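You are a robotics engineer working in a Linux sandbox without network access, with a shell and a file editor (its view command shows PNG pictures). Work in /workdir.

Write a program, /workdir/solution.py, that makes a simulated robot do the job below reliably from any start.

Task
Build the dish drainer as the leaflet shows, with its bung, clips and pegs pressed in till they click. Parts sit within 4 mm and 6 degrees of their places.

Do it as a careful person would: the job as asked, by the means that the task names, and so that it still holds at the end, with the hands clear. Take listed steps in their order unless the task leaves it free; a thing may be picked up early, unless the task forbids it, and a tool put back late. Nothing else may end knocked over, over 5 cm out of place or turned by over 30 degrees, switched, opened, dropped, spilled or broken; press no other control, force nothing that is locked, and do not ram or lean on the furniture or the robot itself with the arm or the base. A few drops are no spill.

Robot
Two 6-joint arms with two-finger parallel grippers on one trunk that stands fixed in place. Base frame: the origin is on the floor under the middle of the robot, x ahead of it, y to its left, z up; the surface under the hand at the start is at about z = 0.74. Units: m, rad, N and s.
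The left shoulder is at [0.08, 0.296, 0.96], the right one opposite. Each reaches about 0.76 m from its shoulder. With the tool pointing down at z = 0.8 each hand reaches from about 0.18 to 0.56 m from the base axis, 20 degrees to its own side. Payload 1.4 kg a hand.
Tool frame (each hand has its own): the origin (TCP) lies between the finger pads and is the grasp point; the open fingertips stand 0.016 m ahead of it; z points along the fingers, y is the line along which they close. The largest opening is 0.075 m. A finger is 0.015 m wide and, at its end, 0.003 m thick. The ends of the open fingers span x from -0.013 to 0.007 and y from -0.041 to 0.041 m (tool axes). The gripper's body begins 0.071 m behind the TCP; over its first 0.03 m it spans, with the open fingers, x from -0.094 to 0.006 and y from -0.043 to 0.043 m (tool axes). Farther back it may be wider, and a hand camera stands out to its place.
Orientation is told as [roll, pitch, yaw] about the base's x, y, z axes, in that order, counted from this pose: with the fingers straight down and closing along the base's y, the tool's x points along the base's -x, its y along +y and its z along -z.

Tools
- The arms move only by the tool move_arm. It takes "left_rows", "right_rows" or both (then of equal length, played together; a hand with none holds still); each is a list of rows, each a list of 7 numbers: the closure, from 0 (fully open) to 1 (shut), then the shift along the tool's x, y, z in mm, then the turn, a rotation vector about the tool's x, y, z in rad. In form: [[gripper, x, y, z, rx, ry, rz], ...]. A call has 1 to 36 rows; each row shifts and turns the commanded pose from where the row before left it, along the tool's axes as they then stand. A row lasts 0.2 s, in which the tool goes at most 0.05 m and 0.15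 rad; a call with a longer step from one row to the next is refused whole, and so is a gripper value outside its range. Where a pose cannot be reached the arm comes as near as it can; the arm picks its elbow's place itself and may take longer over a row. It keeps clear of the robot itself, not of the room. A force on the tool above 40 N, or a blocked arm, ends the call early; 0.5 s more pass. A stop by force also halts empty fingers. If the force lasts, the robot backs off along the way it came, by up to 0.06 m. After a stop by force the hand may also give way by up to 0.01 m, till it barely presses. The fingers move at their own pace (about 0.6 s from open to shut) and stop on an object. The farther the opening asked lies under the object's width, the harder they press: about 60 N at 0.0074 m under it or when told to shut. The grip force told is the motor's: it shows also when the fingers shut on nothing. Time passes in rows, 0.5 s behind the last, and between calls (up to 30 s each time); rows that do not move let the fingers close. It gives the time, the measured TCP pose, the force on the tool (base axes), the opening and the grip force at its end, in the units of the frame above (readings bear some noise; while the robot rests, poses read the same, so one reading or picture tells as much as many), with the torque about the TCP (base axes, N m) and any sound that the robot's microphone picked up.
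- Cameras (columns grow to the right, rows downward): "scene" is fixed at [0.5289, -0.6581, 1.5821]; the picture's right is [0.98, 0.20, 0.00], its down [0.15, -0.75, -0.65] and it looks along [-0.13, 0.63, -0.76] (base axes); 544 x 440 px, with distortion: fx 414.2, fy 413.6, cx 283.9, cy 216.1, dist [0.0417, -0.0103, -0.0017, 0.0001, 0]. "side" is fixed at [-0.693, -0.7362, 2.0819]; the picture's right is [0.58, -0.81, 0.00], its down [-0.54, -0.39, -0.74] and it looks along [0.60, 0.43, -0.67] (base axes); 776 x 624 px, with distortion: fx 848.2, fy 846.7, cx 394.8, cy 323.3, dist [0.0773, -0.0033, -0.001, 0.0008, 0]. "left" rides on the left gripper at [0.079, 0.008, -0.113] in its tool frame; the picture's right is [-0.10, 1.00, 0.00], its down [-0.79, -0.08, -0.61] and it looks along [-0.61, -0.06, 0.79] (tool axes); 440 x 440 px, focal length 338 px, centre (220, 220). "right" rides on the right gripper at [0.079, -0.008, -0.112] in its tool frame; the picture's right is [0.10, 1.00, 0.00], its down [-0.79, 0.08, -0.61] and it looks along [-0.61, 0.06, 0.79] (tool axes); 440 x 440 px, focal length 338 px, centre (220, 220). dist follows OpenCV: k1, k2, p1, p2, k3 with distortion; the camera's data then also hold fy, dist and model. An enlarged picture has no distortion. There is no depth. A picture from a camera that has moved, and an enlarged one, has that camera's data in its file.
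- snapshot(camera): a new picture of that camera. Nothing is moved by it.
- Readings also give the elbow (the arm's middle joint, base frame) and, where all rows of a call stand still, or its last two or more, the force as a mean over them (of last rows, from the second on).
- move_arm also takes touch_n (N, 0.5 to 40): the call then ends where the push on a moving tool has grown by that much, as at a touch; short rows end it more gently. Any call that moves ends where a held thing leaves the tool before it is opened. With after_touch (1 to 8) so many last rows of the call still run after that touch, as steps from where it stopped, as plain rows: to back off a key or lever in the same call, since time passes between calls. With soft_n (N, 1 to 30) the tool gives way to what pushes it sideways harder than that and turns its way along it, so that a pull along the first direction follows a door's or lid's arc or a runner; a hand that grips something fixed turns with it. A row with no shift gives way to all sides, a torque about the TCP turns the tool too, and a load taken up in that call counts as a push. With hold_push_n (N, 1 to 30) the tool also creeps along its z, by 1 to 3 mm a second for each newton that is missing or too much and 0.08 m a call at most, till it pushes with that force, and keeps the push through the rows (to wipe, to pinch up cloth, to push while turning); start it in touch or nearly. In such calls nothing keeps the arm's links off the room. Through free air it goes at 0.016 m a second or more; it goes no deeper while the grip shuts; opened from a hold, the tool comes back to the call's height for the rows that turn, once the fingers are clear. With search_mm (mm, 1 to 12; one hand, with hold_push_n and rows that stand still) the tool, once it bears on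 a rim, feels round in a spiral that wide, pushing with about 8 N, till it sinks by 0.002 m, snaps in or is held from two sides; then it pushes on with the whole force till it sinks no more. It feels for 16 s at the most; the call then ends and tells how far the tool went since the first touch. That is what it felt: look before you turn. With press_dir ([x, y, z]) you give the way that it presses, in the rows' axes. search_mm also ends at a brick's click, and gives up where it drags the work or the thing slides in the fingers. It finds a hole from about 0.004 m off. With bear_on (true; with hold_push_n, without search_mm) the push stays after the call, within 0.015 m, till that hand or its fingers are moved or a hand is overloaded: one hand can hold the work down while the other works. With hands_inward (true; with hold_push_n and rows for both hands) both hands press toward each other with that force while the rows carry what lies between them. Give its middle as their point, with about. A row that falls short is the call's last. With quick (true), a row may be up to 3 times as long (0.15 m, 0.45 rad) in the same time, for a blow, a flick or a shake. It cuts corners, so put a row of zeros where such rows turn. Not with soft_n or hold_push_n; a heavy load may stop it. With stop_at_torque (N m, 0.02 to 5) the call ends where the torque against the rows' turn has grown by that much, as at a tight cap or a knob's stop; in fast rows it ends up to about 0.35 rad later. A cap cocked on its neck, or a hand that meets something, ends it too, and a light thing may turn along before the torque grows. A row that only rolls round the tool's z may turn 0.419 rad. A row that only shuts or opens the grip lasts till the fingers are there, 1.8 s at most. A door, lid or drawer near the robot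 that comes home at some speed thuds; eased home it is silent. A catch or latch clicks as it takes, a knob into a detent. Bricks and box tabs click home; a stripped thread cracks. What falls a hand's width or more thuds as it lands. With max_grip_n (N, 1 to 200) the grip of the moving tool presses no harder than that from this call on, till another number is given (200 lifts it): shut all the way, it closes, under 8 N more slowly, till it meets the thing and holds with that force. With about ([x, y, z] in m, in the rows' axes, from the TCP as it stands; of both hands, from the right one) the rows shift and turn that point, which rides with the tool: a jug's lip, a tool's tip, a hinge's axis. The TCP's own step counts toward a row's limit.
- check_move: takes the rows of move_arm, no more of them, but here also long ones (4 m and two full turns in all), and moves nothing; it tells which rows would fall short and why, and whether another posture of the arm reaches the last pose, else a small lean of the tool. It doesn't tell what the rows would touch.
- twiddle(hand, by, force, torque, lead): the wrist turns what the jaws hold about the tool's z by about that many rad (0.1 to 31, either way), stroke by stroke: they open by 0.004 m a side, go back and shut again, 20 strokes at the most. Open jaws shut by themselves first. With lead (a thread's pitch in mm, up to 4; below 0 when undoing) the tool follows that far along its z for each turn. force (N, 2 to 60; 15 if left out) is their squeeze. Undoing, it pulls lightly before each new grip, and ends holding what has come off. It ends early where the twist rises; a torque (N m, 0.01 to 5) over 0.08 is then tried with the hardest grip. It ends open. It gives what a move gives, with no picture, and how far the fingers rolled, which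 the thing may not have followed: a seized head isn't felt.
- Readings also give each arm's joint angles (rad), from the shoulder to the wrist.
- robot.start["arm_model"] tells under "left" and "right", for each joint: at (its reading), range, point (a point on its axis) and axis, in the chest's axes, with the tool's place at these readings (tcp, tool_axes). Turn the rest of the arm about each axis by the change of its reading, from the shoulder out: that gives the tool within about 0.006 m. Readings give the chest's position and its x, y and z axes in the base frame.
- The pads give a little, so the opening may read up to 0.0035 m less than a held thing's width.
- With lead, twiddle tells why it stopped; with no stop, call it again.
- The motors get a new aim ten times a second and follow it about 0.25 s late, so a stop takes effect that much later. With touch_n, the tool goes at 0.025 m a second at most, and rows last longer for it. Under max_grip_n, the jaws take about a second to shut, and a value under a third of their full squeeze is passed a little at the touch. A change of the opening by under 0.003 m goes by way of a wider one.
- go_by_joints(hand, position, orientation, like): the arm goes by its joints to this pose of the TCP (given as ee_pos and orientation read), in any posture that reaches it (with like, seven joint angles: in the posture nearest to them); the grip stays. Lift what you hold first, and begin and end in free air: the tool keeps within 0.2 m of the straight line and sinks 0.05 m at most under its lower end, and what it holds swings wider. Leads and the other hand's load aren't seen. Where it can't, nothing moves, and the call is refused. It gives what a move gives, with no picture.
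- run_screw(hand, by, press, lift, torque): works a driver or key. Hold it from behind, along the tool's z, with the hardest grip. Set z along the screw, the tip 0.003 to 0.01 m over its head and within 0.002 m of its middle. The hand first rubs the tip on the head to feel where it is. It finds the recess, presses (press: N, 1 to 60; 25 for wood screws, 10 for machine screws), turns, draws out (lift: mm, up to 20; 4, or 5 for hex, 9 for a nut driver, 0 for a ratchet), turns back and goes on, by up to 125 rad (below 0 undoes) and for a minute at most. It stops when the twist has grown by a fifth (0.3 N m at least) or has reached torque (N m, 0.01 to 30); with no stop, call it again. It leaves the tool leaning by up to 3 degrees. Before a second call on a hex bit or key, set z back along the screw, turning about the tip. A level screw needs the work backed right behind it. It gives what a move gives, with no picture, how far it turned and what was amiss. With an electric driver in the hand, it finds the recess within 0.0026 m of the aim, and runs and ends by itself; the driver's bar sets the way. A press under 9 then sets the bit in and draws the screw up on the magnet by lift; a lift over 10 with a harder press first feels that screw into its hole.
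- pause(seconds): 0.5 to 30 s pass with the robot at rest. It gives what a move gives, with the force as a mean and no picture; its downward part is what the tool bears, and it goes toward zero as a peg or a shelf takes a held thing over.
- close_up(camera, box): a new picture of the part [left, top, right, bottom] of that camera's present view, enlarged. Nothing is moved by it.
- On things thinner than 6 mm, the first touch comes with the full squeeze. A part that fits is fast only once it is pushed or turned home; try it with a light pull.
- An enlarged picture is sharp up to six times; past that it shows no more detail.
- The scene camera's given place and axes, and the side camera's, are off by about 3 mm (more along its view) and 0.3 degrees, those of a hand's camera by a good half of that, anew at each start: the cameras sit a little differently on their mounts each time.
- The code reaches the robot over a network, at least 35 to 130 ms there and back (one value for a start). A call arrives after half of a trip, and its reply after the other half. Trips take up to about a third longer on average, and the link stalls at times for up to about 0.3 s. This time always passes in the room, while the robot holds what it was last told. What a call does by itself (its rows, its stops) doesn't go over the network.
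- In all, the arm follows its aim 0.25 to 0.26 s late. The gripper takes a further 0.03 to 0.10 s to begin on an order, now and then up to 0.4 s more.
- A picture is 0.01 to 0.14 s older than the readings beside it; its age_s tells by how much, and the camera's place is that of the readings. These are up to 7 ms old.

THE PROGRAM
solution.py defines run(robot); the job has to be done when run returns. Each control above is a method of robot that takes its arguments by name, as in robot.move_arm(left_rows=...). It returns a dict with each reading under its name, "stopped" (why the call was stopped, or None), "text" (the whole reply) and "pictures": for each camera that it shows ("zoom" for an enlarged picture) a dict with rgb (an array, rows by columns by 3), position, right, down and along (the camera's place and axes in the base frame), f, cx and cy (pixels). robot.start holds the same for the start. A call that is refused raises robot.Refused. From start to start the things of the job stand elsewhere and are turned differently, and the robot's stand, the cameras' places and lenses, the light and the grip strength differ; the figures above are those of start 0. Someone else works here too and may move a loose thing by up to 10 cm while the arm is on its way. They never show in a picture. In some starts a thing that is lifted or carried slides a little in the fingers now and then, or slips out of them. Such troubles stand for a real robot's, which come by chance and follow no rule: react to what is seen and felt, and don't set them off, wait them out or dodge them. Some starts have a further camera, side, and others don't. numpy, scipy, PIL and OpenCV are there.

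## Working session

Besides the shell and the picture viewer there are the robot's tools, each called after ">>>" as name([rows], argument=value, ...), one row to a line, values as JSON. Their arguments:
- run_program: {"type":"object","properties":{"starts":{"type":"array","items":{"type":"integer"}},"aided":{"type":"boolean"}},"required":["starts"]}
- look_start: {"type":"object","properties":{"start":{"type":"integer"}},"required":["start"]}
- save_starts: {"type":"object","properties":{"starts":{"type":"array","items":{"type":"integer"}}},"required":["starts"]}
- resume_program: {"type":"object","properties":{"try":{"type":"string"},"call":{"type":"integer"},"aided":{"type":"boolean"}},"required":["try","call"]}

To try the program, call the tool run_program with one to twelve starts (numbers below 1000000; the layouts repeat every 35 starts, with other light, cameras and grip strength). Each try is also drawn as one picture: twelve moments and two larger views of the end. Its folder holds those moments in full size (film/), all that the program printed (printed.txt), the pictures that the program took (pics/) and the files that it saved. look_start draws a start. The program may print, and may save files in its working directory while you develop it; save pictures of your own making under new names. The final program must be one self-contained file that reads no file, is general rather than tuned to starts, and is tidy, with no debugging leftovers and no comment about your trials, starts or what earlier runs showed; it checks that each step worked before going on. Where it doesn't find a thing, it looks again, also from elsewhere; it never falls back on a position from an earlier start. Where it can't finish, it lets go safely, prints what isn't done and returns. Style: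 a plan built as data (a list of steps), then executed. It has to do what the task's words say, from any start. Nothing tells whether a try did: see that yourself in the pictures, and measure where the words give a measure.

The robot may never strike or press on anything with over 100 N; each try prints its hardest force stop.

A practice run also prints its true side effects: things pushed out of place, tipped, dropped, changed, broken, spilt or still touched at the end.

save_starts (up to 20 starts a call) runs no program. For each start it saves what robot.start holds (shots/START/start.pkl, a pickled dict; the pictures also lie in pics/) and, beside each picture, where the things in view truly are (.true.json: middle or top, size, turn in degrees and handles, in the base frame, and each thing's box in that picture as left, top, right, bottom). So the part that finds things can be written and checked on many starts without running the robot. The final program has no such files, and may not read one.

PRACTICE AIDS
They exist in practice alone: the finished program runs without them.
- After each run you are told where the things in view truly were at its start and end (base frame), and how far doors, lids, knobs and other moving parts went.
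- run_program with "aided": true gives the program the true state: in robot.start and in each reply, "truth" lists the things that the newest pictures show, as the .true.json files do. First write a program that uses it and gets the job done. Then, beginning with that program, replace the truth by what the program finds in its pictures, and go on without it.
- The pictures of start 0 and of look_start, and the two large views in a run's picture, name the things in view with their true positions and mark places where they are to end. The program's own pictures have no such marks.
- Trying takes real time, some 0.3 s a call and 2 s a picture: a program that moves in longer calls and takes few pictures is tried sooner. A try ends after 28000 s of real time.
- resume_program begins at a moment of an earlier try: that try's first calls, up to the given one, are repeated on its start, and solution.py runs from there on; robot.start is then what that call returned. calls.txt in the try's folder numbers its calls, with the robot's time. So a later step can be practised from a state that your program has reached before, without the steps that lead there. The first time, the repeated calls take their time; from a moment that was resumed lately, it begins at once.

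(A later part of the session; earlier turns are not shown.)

```bash
cd /workdir && cat src/d_vision.py src/d_wfind.py src/e_belief.py
```

```text
# ---------------------------------------------------------------- seeing known shapes in a picture

class View:
    """A picture without distortion, and the pinhole camera that took it."""

    def __init__(self, image, f, centre, place):
        self.image, self.f, self.centre, self.place = image, f, np.array(centre, float), place
        self.size = np.array(image.shape[1::-1])

    @classmethod
    def of(cls, picture):
        image, f, centre = picture["rgb"].astype(np.float32), picture["f"], (picture["cx"], picture["cy"])
        if "dist" in picture:
            lens = np.array([[f, 0, centre[0] - 0.5], [0, picture.get("fy", f), centre[1] - 0.5], [0, 0, 1]])
            plain = lens.copy()
            plain[1, 1] = f
            image = cv2.undistort(image, lens, np.array(picture["dist"], float), None, plain)
        axes = rot(rotvec(np.c_[picture["right"], picture["down"], picture["along"]]))
        return cls(image, f, centre, pose(picture["position"], axes))

    def shrunk(self, times):
        if times == 1:
            return self
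        width, height = self.size // times
        image = cv2.resize(self.image[:height * times, :width * times], (width, height), interpolation=cv2.INTER_AREA)
        return View(image, self.f / times, self.centre / times, self.place)

    def project(self, points):
        """Pixels of points given in the camera's axes."""
        return points[..., :2] / np.maximum(points[..., 2:], 1e-3) * self.f + self.centre

    def rays(self, pixels):
        return np.c_[(pixels - self.centre) / self.f, np.ones(len(pixels))]

    def holds(self, pixels, margin=0):
        return ((pixels > margin) & (pixels < self.size - margin)).all(-1)

    def cast(self, scene, pixels):
        """What pixels would show of a scene of (shape, pose in the camera's axes): index, depth and normal, colour."""
        rays = self.rays(pixels)
        index, depth = np.full(len(rays), -1), np.full(len(rays), 9.0)
        normal, colour = np.zeros((len(rays), 3)), np.full((len(rays), 3), 80.0)

        def covered(corners, among):
            if corners[:, 2].min() < 0.005:
                return among[:len(among) * (corners[:, 2].max() > 0)]
            spots, mine = self.project(corners), pixels[among]
            return among[((mine >= spots.min(0) - 0.01) & (mine <= spots.max(0) + 0.01)).all(1)]

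        for number, (shape, place) in enumerate(scene):
            near = covered(apply(place, shape.frame), np.arange(len(rays)))
            for solid in shape.solids if len(near) else ():
                mine = covered(apply(place, solid.corners), near)
                if not len(mine):
                    continue
                normals = solid.planes[:, :3] @ place[:3, :3].T
                slope = rays[mine] @ normals.T
                meet = (normals @ place[:3, 3] - solid.planes[:, 3]) / np.where(slope == 0, 1e-12, slope)
                entries = np.where(slope < 0, meet, -np.inf)
                enter, leave = entries.max(1), np.where(slope >= 0, meet, np.inf).min(1)
                hit = (enter < leave) & (enter > 0) & (enter < depth[mine])
                mine = mine[hit]
                index[mine], depth[mine], colour[mine] = number, enter[hit], solid.colour
                normal[mine] = normals[entries[hit].argmax(1)]
        return index, depth, normal, colour

    def sample(self, pixels):
        spots = (pixels - 0.5).astype(np.float32)
        return cv2.remap(self.image, spots[..., 0], spots[..., 1], cv2.INTER_LINEAR, borderMode=cv2.BORDER_REPLICATE)


class Outline:
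    """Points along the visible edges of a scene's first shape, and the contrast to be expected across each."""

    def __init__(self, view, scene, most=500):
        shape, place = scene[0]
        corners = apply(place, shape.corners)
        a, b = corners[shape.ends[:, 0]], corners[shape.ends[:, 1]]
        facing = (shape.faces @ place[:3, :3].T * a[:, None]).sum(2) < 0
        drawn = np.flatnonzero(((facing[:, 0] != facing[:, 1]) | (facing.all(1) & shape.sharp))
                               & (np.minimum(a[:, 2], b[:, 2]) > 0.02))
        lengths = np.linalg.norm(view.project(a[drawn]) - view.project(b[drawn]), axis=1)
        marks = np.r_[0, np.cumsum(lengths)]
        along = np.interp(np.arange(0.5, marks[-1], max(1.5, marks[-1] / 30000)), marks, np.arange(len(marks)))
        edge, share = drawn[along.astype(int)], (along % 1)[:, None]
        points = a[edge] + share * (b - a)[edge]
        keep = np.flatnonzero(view.holds(view.project(points), 3))
        keep = keep[::max(1, len(keep) // (2 * most))]
        edge, share, points = edge[keep], share[keep], points[keep]
        pixels = view.project(points)
        across = unit(view.project(points + 1e-4 * unit(b - a)[edge]) - pixels)[:, ::-1] * [1, -1]

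        probes = pixels + np.array([0, -1.2, 1.2, -4, 4])[:, None, None] * across
        index, depth, normal, colour = (v.reshape(5, len(pixels), *v.shape[1:])
                                        for v in view.cast(scene, probes.reshape(-1, 2)))
        nearer = points[:, 2] - depth
        hidden = (nearer[0] > 0.6 * MM) | ((index[1:] != 0) & (nearer[1:] > 4 * MM)).any(0)
        off_plane = ((view.rays(probes[1]) * depth[1, :, None] - view.rays(probes[2]) * depth[2, :, None])
                     * normal[1]).sum(1)
        alike = (colour[1] == colour[2]).all(1)
        smooth = alike & ((normal[1] * normal[2]).sum(1) > 0.8) & (abs(off_plane) < 1.5 * MM)
        shade = 0.62 + 0.38 * np.clip(normal @ view.place[2, :3], -0.3, 1)
        shade *= np.where(nearer < -3 * MM, 0.88, 1)
        lit = colour * shade[..., None]
        contrast = np.linalg.norm(lit[2] - lit[1], axis=1) / (np.linalg.norm(lit[2] + lit[1], axis=1) / 2 + 40)
        keep = np.flatnonzero(~hidden & ~smooth & (contrast > 0.03))
        keep = keep[np.linspace(0, len(keep) - 1, min(len(keep), most)).astype(int)]

        self.view, self.count = view, len(keep)
        self.edge, self.share, self.points = edge[keep], share[keep], points[keep]
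        self.pixels, self.across = pixels[keep], across[keep]
        self.change = unit(lit[2] - lit[1])[keep]
        self.doubt = np.where(alike | (contrast < 0.2), 0.5, 0.12)[keep]
        self.weight = np.clip(contrast[keep] / 0.4, 0.25, 1) * np.where(alike[keep], 0.6, 1)
        self.own = apply(inverse(place), self.points)
        z = self.points[:, 2:]
        self.pull = np.c_[self.across, -(self.across * self.points[:, :2] / z).sum(1)] * view.f / z @ place[:3, :3]
        self.jacobian = np.c_[self.pull, np.cross(self.own, self.pull)]

    def search(self, reach):
        """Look across each point for edges: their strength (0 to 1) and exact offset, for each pixel of offset."""
        offsets = np.arange(-reach - 2, reach + 3)
        line = self.pixels[:, None] + offsets[:, None] * self.across[:, None]
        beside = self.across[:, None, ::-1] * [1, -1]
        profile = sum(self.view.sample(line + k * beside) for k in (-1.5, 0, 1.5)) / 3
        slope = (profile[:, 2:] - profile[:, :-2]) / 2
        doubt = self.doubt[:, None]
        steep = np.maximum((slope * self.change[:, None]).sum(2), 0) * (1 - doubt)
        steep += np.linalg.norm(slope, axis=2) * doubt
        before, here, after = steep[:, :-2], steep[:, 1:-1], steep[:, 2:]
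        peak = (here > before) & (here >= after) & self.view.holds(line[:, 2:-2], 2)
        sharp = np.maximum(here - 1.0, 0) / (np.linalg.norm(profile[:, 2:-2], axis=2) + 50)
        self.strength = np.where(peak, sharp ** 2 / (sharp ** 2 + 0.025 ** 2) * (0.7 + 0.3 * np.tanh(sharp * 6)), 0)
        self.offset = offsets[2:-2] + np.where(peak, (after - before) / np.maximum(4 * here - 2 * (before + after), 1e-6), 0)
        self.reach = reach

    def support(self, blur):
        """For each point and pixel of offset, how well an edge nearby would agree."""
        steps = np.arange(-self.reach, self.reach + 1)
        out = np.zeros_like(self.strength)
        for k in range(-int(2.5 * blur), int(2.5 * blur) + 1):
            gap = np.roll(self.offset, k, 1) - steps
            out = np.maximum(out, np.roll(self.strength, k, 1) * np.exp(-0.5 * (gap / blur) ** 2))
        return np.pad(out * self.weight[:, None] / self.weight.sum(), ((0, 0), (1, 1)))

    def match(self, moved, blur):
        """Each point's best edge near where it has moved: its offset, and its weight from 0 to 1."""
        agree = self.strength * np.exp(-0.5 * ((self.offset - moved[:, None]) / blur) ** 2)
        best = np.arange(self.count), agree.argmax(1)
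        return self.offset[best], agree[best]


class Fit:
    """Where a scene's first shape is in a picture, starting from its expected pose and that pose's covariance."""

    REACH = 12

    def __init__(self, view, scene, covariance):
        self.shape, self.expected = scene[0]
        self.place, self.others = self.expected, scene[1:]
        self.prior = np.linalg.inv(covariance + spread(0.05, 0.03))
        self.random = np.random.default_rng(0)
        self.score, self.count, self.surprise = 0.0, 0, 0.0
        edges = self._outline(view)
        if edges is None:
            return
        blur = np.sqrt(np.percentile((edges.jacobian @ covariance * edges.jacobian).sum(1), 80))
        extent = np.ptp(edges.pixels, axis=0).max()
        times = 1
        while 2.5 * blur > self.REACH * times and extent > 50 * times and times < 8:
            times *= 2
        reach = int(np.clip(3 * blur / times, 6, 2 * self.REACH))
        open_range = covariance + spread(0.05, 0.03)
        while times >= 1:
            small = view.shrunk(times)
            for coarse in (True, True, False)[0 if reach > 8 else 1:]:
                edges = self._outline(small, 250 if coarse else 500)
                if edges is None:
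                    break
                edges.search(reach if coarse else 4)
                self._settle(edges, self._explore(edges, open_range) if coarse else np.zeros(6))
            else:
                loose = edges.jacobian.T @ edges.jacobian / edges.count / 1.5 ** 2
                open_range, reach = np.linalg.inv(self.prior + loose), 8
            times //= 2
        if edges is None:
            self.score, self.count = 0.0, 0
        off = difference(self.expected, self.place)
        self.surprise = np.sqrt(off @ self.prior @ off)

    def _outline(self, view, most=120):
        edges = Outline(view, [(self.shape, self.place)] + self.others, most)
        return edges if edges.count >= 15 else None

    def _explore(self, edges, covariance):
        """Cross-entropy search for the twist that puts most edge points on edges."""
        off = difference(self.expected, self.place)
        mean, best = np.zeros(6), np.zeros(6)
        covariance = covariance * 1.5
        rows = np.arange(edges.count) * (2 * edges.reach + 3) + edges.reach + 1
        for blur, draws in ((2.5, 1500), (2.0, 700), (1.5, 400), (1.2, 400), (1.0, 300)):
            twists = mean + self.random.standard_normal((draws, 6)) @ np.linalg.cholesky(covariance).T
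            twists[0], twists[1] = best, 0
            moved = np.clip(np.rint(twists @ edges.jacobian.T), -edges.reach - 1, edges.reach + 1).astype(int)
            score = edges.support(blur).ravel()[rows + moved].sum(1)
            score -= 0.004 * ((twists + off) @ self.prior * (twists + off)).sum(1)
            elite = twists[np.argsort(-score)[:25]]
            best, mean = elite[0], elite[:8].mean(0)
            covariance = np.cov(elite.T) + 0.08 * covariance
        return best

    def _settle(self, edges, twist):
        """Weighted least squares; neighbouring points err together, so all of them count as a few dozen."""
        off = difference(self.expected, self.place)
        model_error = 0.3 * MM * edges.view.f / np.median(edges.points[:, 2])
        worth = min(40 / edges.weight.sum(), 0.3) / (0.5 ** 2 + model_error ** 2)
        for blur in (2.0, 1.5, 1.2, 1.0, 1.0, 1.0):
            offset, agree = edges.match(edges.jacobian @ twist, blur)
            weighted = edges.jacobian.T * agree * edges.weight * worth
            self.information = weighted @ edges.jacobian
            twist = np.linalg.solve(self.information + self.prior, weighted @ offset - self.prior @ off)
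        self.gradient = weighted @ (offset - edges.jacobian @ twist)
        self.place = nudged(self.place, twist)
        self.score, self.count = agree @ edges.weight / edges.weight.sum(), edges.count
        self.centre = edges.own.mean(0)


# ---------------------------------------------------------------- looking for things by colour and silhouette

def colour_maps(view):
    """For each material, how well each pixel suits it (0 to 1), judged against the table's colour."""
    logs = np.log(cv2.GaussianBlur(view.image, (0, 0), 0.9) + 8)

    def features(colour):
        red, green, blue = np.moveaxis(colour, -1, 0)
        return green - (red + blue) / 2, red - blue, (red + green + blue) / 3

    def above(value, limit, width):
        return (0.5 + 0.5 * np.tanh((value - limit) / width)).astype(np.float32)

    tint, warmth, light = features(logs)
    greenish = (tint > 0.07) & (abs(warmth - 0.1) < 0.22) & (light > 3.8)
    table = np.median(logs[greenish], 0) if greenish.mean() > 0.02 else np.median(light) + np.array([0.01, 0.07, -0.08])
    tint, warmth, light = features(logs - table)
    blue = above(-warmth, 0.4, 0.12)
    green = above(tint - 0.16 * np.maximum(warmth - 0.05, 0), -0.06, 0.025) * (1 - blue)
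    green *= above(light, -1.0, 0.15)
    black = above(-light, 0.15, 0.15) * above(-warmth, -0.25, 0.08) * (1 - blue) * (1 - green)
    wood = above(warmth, 0.2, 0.07) * (1 - green)
    grey = (1 - green) * (1 - blue) * above(-warmth, -0.3, 0.08)
    return {"table": green, "blue": blue, "black": black, "wood": wood, "steel": grey,
            "brown": wood * above(-light, 0.3, 0.25), "plastic": grey * above(light, -0.7, 0.2)}


def silhouette(scene, to_pixels, size, material=None):
    """The pixels that a scene of (shape, pose) covers; `to_pixels` projects points."""
    mask = np.zeros(size[::-1], np.uint8)
    for shape, place in scene:
        for solid in (solid for solid in shape.solids if material in (None, solid.material)):
            spots = to_pixels(apply(place, solid.corners))
            hull = cv2.convexHull(np.rint(np.clip(spots - 0.5, -2e4, 2e4) * 8).astype(np.int32))
            cv2.fillConvexPoly(mask, hull, 1, shift=3)
    return mask


class Search:
    """A picture laid flat on a level plane, in which a shape's silhouette is sought."""

    def __init__(self, view, suits, middle, half, height, step):
        """`suits` runs from -1 (not its colour) through 0 (hidden) to 1."""
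        self.eye, self.height, self.step = view.place[:3, 3], height, step
        self.corner, self.size = np.array(middle[:2]) - half, np.rint(2 * np.ones(2) * half / step).astype(int)
        cells = np.stack(np.meshgrid(*map(np.arange, self.size)), -1) + 0.5
        points = np.dstack([self.corner + cells * step, np.full(self.size[::-1], height)])
        spots = (view.project(apply(inverse(view.place), points)) - 0.5).astype(np.float32)
        self.flat = cv2.remap(suits, spots[..., 0], spots[..., 1], cv2.INTER_LINEAR, borderValue=0)

    def _to_cells(self, points):
        share = (self.eye[2] - self.height) / np.maximum(self.eye[2] - points[:, 2:], 0.02)
        return (self.eye[:2] + (points[:, :2] - self.eye[:2]) * share - self.corner) / self.step

    def best(self, shape, places, reach, rim):
        """Slide each pose by up to `reach` each way; gives the best (score, pose) of each, a perfect score being 1."""
        slide, ring = int(reach / self.step) + 1, max(2, round(rim / self.step))
        found = []
        for place in places:
            spots = self._to_cells(apply(place, shape.corners))
            low = np.floor(spots.min(0)).astype(int) - ring - 1
            size = np.ceil(spots.max(0)).astype(int) + ring + 1 - low
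            if size.max() > 400:
                continue
            patch = cv2.getRectSubPix(self.flat, tuple((size + 2 * slide).tolist()), tuple(low + (size - 1) / 2))
            inside = silhouette([(shape, place)], lambda points: self._to_cells(points) - low, size)
            around = cv2.dilate(inside, np.ones((2 * ring + 1,) * 2)) - inside
            pattern = (0.6 * inside / inside.sum() - 0.4 * around / around.sum()).astype(np.float32)
            _, score, _, at = cv2.minMaxLoc(cv2.matchTemplate(patch, pattern, cv2.TM_CCORR))
            found.append((score, shifted(place, np.r_[(np.array(at) - slide) * self.step, 0])))
        return found

    def spots(self, pitch, least_area):
        """Middles of the squares that hold enough of the colour."""
        cells = max(1, round(pitch / self.step))
        area = cv2.boxFilter((self.flat > 0.2).astype(np.float32), -1, (cells * 3 // 2,) * 2, normalize=False)
        rows, columns = np.nonzero(area[cells // 2::cells, cells // 2::cells] * self.step ** 2 > least_area)
        return self.corner + (np.c_[columns, rows] * cells + cells // 2) * self.step

# ---------------------------------------------------------------- what is believed to be where

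class Belief:
    """One Kalman filter over all that is known only roughly: cameras, arms and things."""

    SIZE = 260

    def __init__(self):
        self.covariance = np.zeros((self.SIZE, self.SIZE))
        self.members, self.used = [], 0

    def enrol(self, member, size):
        self.members.append(member)
        self.used += size
        return slice(self.used - size, self.used)

    def doubt(self, frame, seen_from):
        """A frame's pose in another's axes, and its covariance."""
        relative, slope = self._relate(frame, seen_from)
        return relative, slope @ self.covariance @ slope.T

    def learn(self, frame, seen_from, measured, information, gradient=np.zeros(6)):
        """Take in a measurement of one frame's pose in another's axes."""
        relative, slope = self._relate(frame, seen_from)
        off = difference(relative, measured)
        curved = np.linalg.norm(off[3:]) * np.diag([0.2, 0.2, 0.2, 1, 1, 1]) * 0.05
        soften = np.linalg.inv(np.eye(6) + information @ curved ** 2)
        pull, information = soften @ (information @ off + gradient), soften @ information
        shared = self.covariance @ slope.T
        gain = shared @ np.linalg.inv(np.eye(6) + information @ slope @ shared)
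        self.covariance -= gain @ information @ shared.T
        self.covariance = (self.covariance + self.covariance.T) / 2
        step = gain @ pull
        for member in self.members:
            member.correct(step[member.span])

    @staticmethod
    def _relate(frame, seen_from):
        relative = inverse(seen_from.place) @ frame.place
        return relative, frame.slope() - carry_twist(inverse(relative)) @ seen_from.slope()


class Frame:
    """An uncertain pose that rides on a parent frame, or on none."""

    def __init__(self, belief, parent=None, local=np.eye(4), covariance=np.zeros((6, 6))):
        self.belief, self.span = belief, belief.enrol(self, 6)
        self.reset(parent, local, covariance)

    @property
    def place(self):
        return self.local if self.parent is None else self.parent.place @ self.local

    def slope(self):
        """How its twist depends on the filter's state."""
        out = np.zeros((6, Belief.SIZE))
        out[:, self.span] = np.eye(6)
        return out if self.parent is None else out + carry_twist(inverse(self.local)) @ self.parent.slope()

    def correct(self, step):
        self.local = nudged(self.local, step)

    def reset(self, parent, local, covariance):
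        self.parent, self.local = parent, local
        self.belief.covariance[self.span] = self.belief.covariance[:, self.span] = 0
        self.loosen(covariance)

    def loosen(self, covariance):
        self.belief.covariance[self.span, self.span] += covariance

    def hand_to(self, parent):
        """Let it ride on another frame from now on."""
        self.local, slope = self.belief._relate(self, parent)
        self.parent, covariance = parent, self.belief.covariance
        shared = slope @ covariance
        covariance[self.span], covariance[:, self.span] = shared, shared.T
        covariance[self.span, self.span] = shared @ slope.T


class Hand:
    """Where a gripper truly is, given its motors' angles: each joint is offset, sags, and has play."""

    WANDER = np.array([0.16, 0.14, 0.14, 0.2, 0.2, 0.25]) * DEG
    OFFSET = np.array([1, 1.5, 1.5, 3, 2, 2]) * DEG
    SAG = np.array([0, 0.03, 0.05, 0.4, 0.4, 0]) * DEG
    SLACK = np.array([0, 0, 0, 0.15, 0.15, 0]) * DEG

    def __init__(self, belief, kinematics, q):
        self.belief, self.kinematics, self.span = belief, kinematics, belief.enrol(self, 24)
        self.foot = Frame(belief, None, pose(kinematics.base), spread(8, 0.6))
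        self.errors = np.r_[np.zeros(12), self.SAG, self.SLACK]
        doubts = np.r_[self.WANDER, self.OFFSET, self.SAG * 0.6 + 0.04 * DEG, self.SLACK * 0.7]
        belief.covariance[self.span, self.span] = np.diag(doubts ** 2)
        self.q = q
        self.moved(q)

    def _causes(self, q):
        torque = self.kinematics.gravity(q)
        return np.stack([np.ones_like(q), np.ones_like(q), torque, np.tanh(torque / 0.08)], -2)

    def _bend(self, causes):
        return (causes * self.errors.reshape(4, 6)).sum(-2)

    @property
    def stand(self):
        return self.foot.place @ pose(-self.kinematics.base)

    def true_joints(self, q):
        return q + self._bend(self._causes(q))

    def pose_at(self, q):
        return self.stand @ self.kinematics.forward(self.true_joints(q))

    def joints_for(self, places):
        """The motor angles that truly give these tool poses, and the room they leave."""
        true = self.kinematics.solve(inverse(self.stand) @ places)
        q = true - self._bend(self._causes(true))
        q = true - self._bend(self._causes(q))
        return q, np.minimum(self.kinematics.room(q), self.kinematics.room(true) + 0.1)

    @property
    def place(self):
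        if self._place is None:
            self._place = self.stand @ self.kinematics.forward(self.q + self._bend(self.causes))
        return self._place

    def slope(self):
        out = carry_twist(inverse(self.place) @ self.foot.place) @ self.foot.slope()
        jacobian = self.kinematics.jacobian(self.q + self._bend(self.causes))
        out[:, self.span] = np.hstack([jacobian * cause for cause in self.causes])
        return out

    def correct(self, step):
        self.errors, self._place = self.errors + step, None

    def moved(self, q, kept=1.0):
        """New motor angles; `kept` tells how much of the joints' present play outlasts the move."""
        kept *= np.exp(-abs(q - self.q).sum() / (60 * DEG))
        own, covariance = slice(self.span.start, self.span.start + 6), self.belief.covariance
        self.errors[:6] *= kept
        covariance[own] *= kept
        covariance[:, own] *= kept
        covariance[own, own] += np.diag((1 - kept ** 2) * self.WANDER ** 2)
        self.q, self.causes, self._place = q, self._causes(q), None
```

```bash
cd /workdir && cat src/f_arm.py src/g_cell.py src/h_space.py
```

```text
# ---------------------------------------------------------------- cameras and arms

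class Trouble(Exception):
    """A step has not gone as planned."""


class Camera(Frame):
    FINEST = 3.5 / MM  # pixels to the metre; the shapes are not known any finer

    def __init__(self, robot, name, belief, hand=None, tool=np.eye(4)):
        self.robot, self.name, self.lens = robot, name, View.of(robot.start["pictures"][name])
        doubt = spread(np.array([2, 2, 3]), 0.2) if hand else spread(np.array([3, 3, 5]), 0.3)
        super().__init__(belief, hand, inverse(tool) @ self.lens.place, doubt)

    def shoot(self, points):
        """A picture enlarged to hold these points, or None if they are out of sight."""
        lens, own = self.lens, apply(inverse(self.place), points)
        own = own[own[:, 2] > 0.02]
        if not len(own):
            return None
        spots = lens.project(own)
        low, high = np.maximum(spots.min(0) - 6, 0), np.minimum(spots.max(0) + 6, lens.size)
        if (high - low).min() < 8:
            return None
        share = min(1, max(*((high - low) / lens.size), 1 / 6, lens.f / np.median(own[:, 2]) / self.FINEST))
        if share > 0.9:
            picture = self.robot.snapshot(camera=self.name)["pictures"][self.name]
        else:
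            corner = np.clip((low + high - share * lens.size) / 2, 0, (1 - share) * lens.size)
            part = np.r_[corner, corner + share * lens.size].astype(int).tolist()
            picture = self.robot.close_up(camera=self.name, box=part)["pictures"]["zoom"]
        view = View.of(picture)
        view.place = self.place
        return view


class Arm:
    """Moves one arm. Postures are motor angles; the aim runs ahead of them by the joints' friction."""

    OPEN = 0.075
    TRAIL = np.array([0.25, 0.45, 0.3, 0.3, 0.17, 0.27]) * DEG
    RUN_UP = 1.0 * DEG

    def __init__(self, robot, name, belief):
        self.robot, self.name, self.side = robot, name, 1 if name == "left" else -1
        self.kinematics = kinematics = Kinematics(robot.start["arm_model"][name], pose(robot.start["chest position"]))
        self.reply, self.closure, self.held = robot.start, 0.0, None
        self.aim = self.reading
        self.goal = kinematics.solve(self.aim)
        self.way, self.trail, self.bias = np.zeros(6), self.TRAIL.copy(), np.zeros(6)
        self.hand = Hand(belief, kinematics, self.goal)
        self.camera = Camera(robot, name, belief, self.hand, self.aim)
        shoulder, elbow, knuckle, wrist = kinematics.skeleton(kinematics.zero) / MM
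        bump = elbow + 50 * unit(np.cross(knuckle - elbow, kinematics.axes[2]))
        motor = wrist + 75 * kinematics.axes[4] * np.sign(kinematics.axes[4] @ (wrist - shoulder))
        self.limbs = [(link, Shape([bar(*ends, "robot") for ends in bars], 15)) for link, bars in (
            (1, [(shoulder, elbow, 45)]), (2, [(elbow, knuckle, 42), (bump, knuckle, 45)]),
            (3, [(knuckle, wrist, 45), (wrist, motor, 38)]))]

    @property
    def reading(self):
        turn = Rotation.from_euler("xyz", self.reply[self.name + "_orientation"]).as_matrix()
        return pose(self.reply[self.name + "_ee_pos"], turn @ FINGERS_DOWN)

    @property
    def gap(self):
        return self.reply[self.name + "_finger_gap"]

    @property
    def force(self):
        return np.array(self.reply.get(self.name + "_mean force", self.reply[self.name + "_force"]))

    @property
    def clicked(self):
        return "click" in self.reply["text"]

    @staticmethod
    def gripper(tool, gap):
        return [(FINGERS[side], tool @ pose(Y * side * gap / 2)) for side in (-1, 1)] + [(PALM, tool), (HAND_CAMERA, tool)]

    def body(self, q, gap):
        """Shapes and true poses at one posture or several: fingers, palm, camera, upper arm, forearm, wrist."""
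        links = [self.hand.stand @ link for link in self.kinematics.links(self.hand.true_joints(q))]
        return self.gripper(links[-1] @ self.kinematics.tool, gap) + [(shape, links[i]) for i, shape in self.limbs]

    def play(self, aims, kept, **options):
        """Send the arm through these aims. Gives False if it was stopped on the way."""
        for first in range(0, len(aims), 36):
            part = [self.aim, *aims[first:first + 36]]
            rows = [[self.closure, *(d[:3] / MM), *d[3:]] for d in map(difference, part, part[1:])]
            self.reply = self.robot.move_arm(**{self.name + "_rows": np.round(rows, 7).tolist()}, **options)
            self.hand.moved(self.kinematics.solve(self.reading), kept)
            self.aim = part[-1]
            if self.reply["stopped"] or "short" in self.reply["text"]:
                fine = np.array([blend(a, b, s) for a, b in zip(part, part[1:]) for s in np.linspace(0, 1, 20)])
                self.aim = fine[(distance(fine, self.reading) + 0.02 * angle(fine, self.reading)).argmin()]
                self.goal = self.hand.q
                return False
        return True

    def follow(self, postures, pace=0.035, kept=0.4, free=True, **options):
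        """Go through these postures, `pace` metres a row at most, gently at both ends."""
        corners = [self.goal, *postures]
        fine = np.vstack([np.linspace(a, b, int(abs(b - a).max() / (0.1 * DEG)) + 2) for a, b in zip(corners, corners[1:])])
        ways = [self.way]
        for step in np.diff(fine, axis=0):
            ways.append(np.clip(ways[-1] + step / (0.15 * DEG), -1, 1))
        aims = self.kinematics.forward(fine + np.array(ways) * self.trail + self.bias)
        aims[0] = self.aim
        effort = np.r_[0, np.cumsum(np.maximum(distance(aims[1:], aims[:-1]), angle(aims[1:], aims[:-1]) * 0.3))]
        ends = np.cumsum([int(abs(b - a).max() / (0.1 * DEG)) + 2 for a, b in zip(corners, corners[1:])]) - 1
        bends = [effort[i] for i, a, b, c in zip(ends, corners, corners[1:], corners[2:]) if unit(b - a) @ unit(c - b) < 0.8]
        marks = []
        for begin, end in zip([0, *bends], [*bends, effort[-1]]):
            mark = begin
            while mark < end or not marks:
                mark = min(end, mark + min(pace, 6 * MM + mark - begin, 1.5 * MM + (end - mark) / 2))
                marks.append(mark)
        self.way, self.goal = ways[-1], fine[-1]
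        arrived = self.play(aims[np.r_[np.searchsorted(effort, marks[:-1]), -1].astype(int)], kept, **options)
        if arrived and free:
            short = np.clip(self.goal - self.hand.q, -DEG, DEG)
            self.trail = np.clip(self.trail + 0.12 * short * self.way, 0, DEG)
            self.bias += 0.2 * short
        return arrived

    def straight(self, start, end):
        """The postures along a straight way between two true poses, as far as the arm reaches."""
        count = int(max(distance(start, end) / (6 * MM), angle(start, end) / (2 * DEG))) + 2
        postures, room = self.hand.joints_for(np.array([blend(start, end, s) for s in np.linspace(0, 1, count)]))
        return postures[np.minimum.accumulate(room) > 0.015]

    def shift(self, step, **options):
        """Go straight on by a step in the base's axes, as far as the arm reaches."""
        start = self.hand.pose_at(self.goal)
        postures = self.straight(start, shifted(start, step))
        return len(postures) < 2 or self.follow(postures[1:] + self.goal - postures[0], **options)

    def settle(self, place, along, trim=0.0):
        """Come to a true pose with every joint already moving as it will for going on `along` a direction."""
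        postures = self.straight(place, shifted(place, -along * 7 * MM)) + trim
        if not len(postures):
            raise Trouble("out of reach")
        way = np.where(postures[0] - postures[-1] < -0.02 * DEG, -1, 1)
        run_up = postures[0] - way * np.maximum(abs(postures[0] - postures[-1]), self.RUN_UP * np.array([0.6, 1, 1, 1, 0.6, 1]))
        return self.follow([run_up, postures[0]], kept=0.8)

    def set_gap(self, gap, **options):
        self.closure = float(np.clip(1 - gap / self.OPEN, 0, 1))
        self.play([self.aim] * 3, 0.98, **options)

# ---------------------------------------------------------------- the workplace as seen so far

class Thing(Frame):
    def __init__(self, belief, kind):
        super().__init__(belief)
        self.kind, self.shape, self.known, self.fitted = kind, kind.shape, False, False

    @property
    def corners(self):
        return apply(self.place, self.shape.frame)

    @property
    def middle(self):
        return apply(self.place, self.shape.middle[None])[0]


class Cell:
    """The robot, its cameras and the things before it."""

    GOOD_FIT = 0.42

    def __init__(self, robot):
        self.belief, self.random = Belief(), np.random.default_rng(0)
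        self.table = Frame(self.belief, None, level(0, 0, TABLE_Z), spread(np.array([0, 0, 1]), 0))
        self.arms = [Arm(robot, name, self.belief) for name in HANDS]
        self.cameras = [Camera(robot, name, self.belief) for name in ("scene", "side") if name in robot.start["pictures"]]
        self.stock = {name: [Thing(self.belief, kind) for _ in range(kind.count)] for name, kind in KINDS.items()}
        self.tray, self.holder, self.cradle = (self.stock[name][0] for name in ("tray", "holder", "cradle"))
        self.extent = self.table_extent()
        self.room = [(TRUNK, np.eye(4)), (WALL, level(0, self.extent[1, 1]))]

    def table_extent(self):
        """The table's corners, near right and far left. A wall with a window sill runs along its left edge."""
        middle, half, step = np.array([0.55, 0.05]), np.array([0.5, 0.8]), 5 * MM
        green = sum(Search(c.lens, colour_maps(c.lens)["table"], middle, half, TABLE_Z, step).flat > 0.6 for c in self.cameras) > 0
        ends = [np.flatnonzero(green.sum(axis) > 20) for axis in (0, 1)]
        if min(map(len, ends)) < 80:
            return np.array([middle - 0.8 * half, middle + 0.7 * half])
        return middle - half + np.array([cells[[0, -1]] for cells in ends]).T * step

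    @property
    def things(self):
        return [thing for group in self.stock.values() for thing in group if thing.known]

    def other(self, arm):
        return self.arms[arm is self.arms[0]]

    def robot_scene(self, camera):
        return self.room[:1] + [piece for arm in self.arms for i, piece in enumerate(arm.body(arm.hand.q, arm.gap))
                                if arm.camera is not camera or i < 3]

    def backdrop(self, camera, without):
        """All that is known but one thing, in a camera's axes."""
        scene = [(t.shape, t.place) for t in self.things if t is not without] + [(TABLE, self.table.place)]
        back = inverse(camera.place)
        return [(shape, back @ place) for shape, place in scene + self.robot_scene(camera)]

    def fit(self, camera, view, thing, narrowed=None, tries=1):
        """The best fit of a thing's edges in a picture, near where it is expected."""
        relative, covariance = self.belief.doubt(thing, camera)
        if narrowed is not None:
            covariance = np.linalg.inv(np.linalg.inv(covariance + spread(0.01, 0.01)) + np.linalg.inv(narrowed))
        view.place, others = camera.place, self.backdrop(camera, thing)
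        best = Fit(view, [(thing.shape, relative)] + others, covariance)
        for _ in range(tries - 1):
            if best.score > 0.55:
                break
            start = nudged(relative, self.random.multivariate_normal(np.zeros(6), covariance))
            best = max(best, Fit(view, [(thing.shape, start)] + others, covariance / 2), key=lambda fit: fit.score)
        return best

    def measure(self, camera, view, thing, tries=1):
        """Learn from a picture where a thing is. Gives whether it was seen there."""
        fit = self.fit(camera, view, thing, tries=tries)
        seen = fit.score > self.GOOD_FIT and fit.surprise < 5
        if seen:
            self.belief.learn(thing, camera, fit.place, fit.information, fit.gradient)
        return seen

    def look(self, camera, things, points=None, tries=1):
        """Take a picture of some points, or of the last thing, and measure each thing in it. Gives those seen."""
        points = things[-1].corners if points is None else points
        doubt = np.sqrt(np.trace(self.belief.doubt(things[-1], camera)[1][:3, :3]))
        view = camera.shoot(np.vstack([points + step * (2 * doubt + 5 * MM) for step in (X, Y, -X, -Y)]))
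        return [thing for thing in things if view and self.measure(camera, view, thing, tries)]

    def measure_fingers(self, arm):
        """Learn where the hand's camera sits from where the fingers show in its picture."""
        shape = Shape([Solid(solid.corners / MM + Y * side * arm.gap / MM / 2, "robot")
                       for side in (-1, 1) for solid in FINGERS[side].solids[:2]])
        view = arm.camera.shoot(apply(arm.hand.place, shape.frame))
        relative, covariance = self.belief.doubt(arm.hand, arm.camera)
        fit = Fit(view, [(shape, relative)] + self.backdrop(arm.camera, None), covariance)
        if fit.score > 0.55:
            self.belief.learn(arm.hand, arm.camera, fit.place, fit.information, fit.gradient)

    # ---- finding things anew

    def suits(self, camera, view, colour):
        """For each pixel, from 1 where it has a colour to -1 where not; 0 where something known explains it."""
        alike = {"steel": ("steel", "black", "plastic"), "black": ("steel", "black"), "wood": ("wood", "brown")}.get(colour, [colour])
        scene = [(t.shape, t.place) for t in self.things if t.kind.colour in alike] + self.robot_scene(camera)
        back = inverse(camera.place)
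        scene = [(shape, back @ place) for shape, place in scene if apply(back @ place, shape.frame)[:, 2].max() > 0]
        hidden = cv2.dilate(silhouette(scene, view.project, view.size), np.ones((5, 5)))
        return (2 * colour_maps(view)[colour] - 1) * (1 - hidden) * (view.image.sum(2) > 0)

    def guesses(self, camera, view, kind, zone):
        """Where in a zone of the table a picture seems to show a kind of thing, likeliest first."""
        shape, floor = kind.shape, self.table.place[2, 3]
        sizes = np.sort(shape.high - shape.low)
        step, pitch = np.clip(sizes[1] / 12, 1.5 * MM, 5 * MM), max(0.06, sizes[1] * 0.7)
        period = 360 if kind.axis is Y else 360 / len(kind.twins)
        yaws = np.arange(0, period / (1 + (kind.axis is Y)), np.clip(sizes[1] / sizes[2] * 60, 4, 8)) * DEG
        view.place, base = camera.place, floor - shape.low[2]
        search = Search(view, self.suits(camera, view, kind.colour), zone.mean(0), np.ptp(zone, axis=0) / 2, base + shape.middle[2], step)
        places = [level(x, y, base, yaw) for x, y in search.spots(pitch, sizes[1] * min(sizes[2], pitch) * 0.3) for yaw in yaws]
        kept = []
        for score, place in sorted(search.best(shape, places, pitch * 0.6, 4 * step), key=lambda found: -found[0]):
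            on_table = ((place[:2, 3] > self.extent[0] - 0.01) & (place[:2, 3] < self.extent[1] + 0.01)).all()
            if score > 0.3 and on_table and all(distance(place, other) > 0.03 or angle(place @ kind.twins, other).min() > 0.4 for _, other in kept):
                kept.append((score, place))
        return kept

    def likeness(self, camera, view, kind, relative):
        """How well the colours inside and round a silhouette bear out a thing at this pose, up to 1."""
        scene = [(kind.shape, relative)]

        def mean(colour, mask):
            return (self.suits(camera, view, colour) * mask).sum() / max(mask.sum(), 1)

        inside = silhouette(scene, view.project, view.size)
        around = cv2.dilate(inside, np.ones((2 * int(6 * MM * view.f / relative[2, 3]) + 3,) * 2)) - inside
        colours = {solid.material for solid in kind.shape.solids} - {"hole"}
        within = min(mean(colour, silhouette(scene, view.project, view.size, colour)) for colour in colours)
        return 0.6 * within - 0.4 * mean(kind.colour, around)

    def confirm(self, camera, thing, place):
        """Check a guess in an enlarged picture, and take it on if it holds."""
        spots = apply(place, thing.shape.skin[::5])
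        uneven = any((t.shape.distance(apply(inverse(t.place), spots), 0.02) < 4 * MM).any() for t in self.things)
        rise, lean = (5, 4) if uneven and thing.kind.grips else (0.3, 0.2)
        upright = carry_twist(pose(turn=place[:3, :3].T))
        doubt = upright @ spread(np.array([40, 40, rise]), np.array([lean, lean, 20])) @ upright.T
        thing.reset(self.table, inverse(self.table.place) @ shifted(place, Z * (rise - 0.3) * MM), doubt)
        view = camera.shoot(np.vstack([thing.corners + step * 0.015 for step in (X, Y, -X, -Y)]))
        fit = view and self.fit(camera, view, thing, spread(5, 5), tries=4)
        if fit and fit.score > self.GOOD_FIT and fit.score + self.likeness(camera, view, thing.kind, fit.place) > 1.05:
            self.belief.learn(thing, camera, fit.place, fit.information, fit.gradient)
            thing.known = True
        return thing.known

    def missing(self, kind):
        return [thing for thing in self.stock[kind.name] if not thing.known]

    def find(self, camera, kinds, zone):
        """Look for the missing things of some kinds in one picture of a zone."""
        corners = np.array([(x, y, self.table.place[2, 3] + z) for x in zone[:, 0] for y in zone[:, 1] for z in (0, 0.08)])
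        view = camera.shoot(corners) if any(map(self.missing, kinds)) else None
        for kind in kinds if view else ():
            for _, place in self.guesses(camera, view, kind, zone)[:len(self.missing(kind)) + 3] if self.missing(kind) else ():
                if self.missing(kind) and not any(t.known and distance(t.place, place) < 0.012 for t in self.stock[kind.name]):
                    self.confirm(camera, self.missing(kind)[0], place)

# ---------------------------------------------------------------- keeping clear

class Space:
    """What one arm has to keep clear of."""

    SPARE = np.array([0, 0, 4, 4, 0, 5, 5]) * MM  # beyond the fingers' clearance, for each piece of Arm.body
    TRANSIT = 22 * MM

    def __init__(self, cell, arm, ignoring=()):
        self.arm, self.floor = arm, cell.table.place[2, 3]
        other = cell.other(arm)
        scene = [(t.shape, t.place) for t in cell.things if t not in ignoring and t is not arm.held] + cell.room
        scene += other.body(other.hand.q, other.gap) if other not in ignoring else []
        self.points = np.vstack([apply(place, shape.skin) for shape, place in scene])

    def gaps(self, shape, places, within):
        """How near a shape comes to anything, at each of its poses."""
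        corners = apply(places, shape.corners)
        lows, highs = corners.min(1), corners.max(1)
        out = np.minimum(within, lows[:, 2] - self.floor)
        near = self.points[((self.points > lows.min(0) - within) & (self.points < highs.max(0) + within)).all(1)]
        for i, place in enumerate(places if len(near) else ()):
            mine = near[((near > lows[i] - within) & (near < highs[i] + within)).all(1)]
            if len(mine):
                out[i] = min(out[i], shape.distance((mine - place[:3, 3]) @ place[:3, :3], within).min())
        return out

    def clearance(self, postures, gap, within, load=None, least=-1.0):
        """The same for the whole arm and a load (shape, pose in the tool's axes); gives up once under `least`."""
        body = self.arm.body(postures, gap)
        pieces = [(shape, places, spare) for (shape, places), spare in zip(body, self.SPARE)]
        del pieces[4]
        if load:
            pieces.insert(0, (load[0], body[2][1] @ load[1], 0))
        out = np.full(len(postures), within)
        for shape, places, spare in pieces:
            out = np.minimum(out, self.gaps(shape, places, within + spare) - spare)
            if (out < least).any():
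                break
        return out

    def route(self, goal, gap, load=None):
        """Postures that lead the arm from where it is to a goal, rising as far as needed."""
        kinematics, start = self.arm.kinematics, self.arm.goal
        ends = self.clearance(np.array([start, goal]), gap, self.TRANSIT, load)

        def raised(q, share):
            return q + share * np.array([0, 0.1 - q[1], 1.7 - q[2], 1.25 - q[3], np.pi / 2 - q[4], 0])

        def worst(way):
            legs = []
            for a, b in zip(way, way[1:]):
                tools = kinematics.forward(np.array([a, b]))
                count = (distance(*tools) + 0.12 * angle(*tools) + 0.1 * abs(b - a).max()) / (15 * MM)
                legs.append(np.linspace(a, b, int(count) + 2)[1:])
            postures = np.vstack(legs)
            tools = kinematics.forward(postures)
            need = np.full(len(tools), self.TRANSIT - MM)
            for end, clear in zip(kinematics.forward(np.array([start, goal])), ends):
                need = np.minimum(need, clear - 2 * MM + 0.15 * distance(tools, end))
            return (self.clearance(postures, gap, self.TRANSIT, load, need - 12 * MM) - need).min()

        shares = sorted(itertools.product((0, 0.2, 0.45, 0.7, 1), repeat=2), key=lambda s: sum(s) + max(s))
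        tried = []
        for a, b in shares:
            way = [start, raised(start, a), raised(goal, b), goal]
            tried.append((worst(way), way[1:]))
            if tried[-1][0] >= 0:
                break
        margin, way = max(tried, key=lambda t: t[0])
        if margin < -10 * MM:
            raise Trouble("no free way for the %s arm" % self.arm.name)
        return way
```

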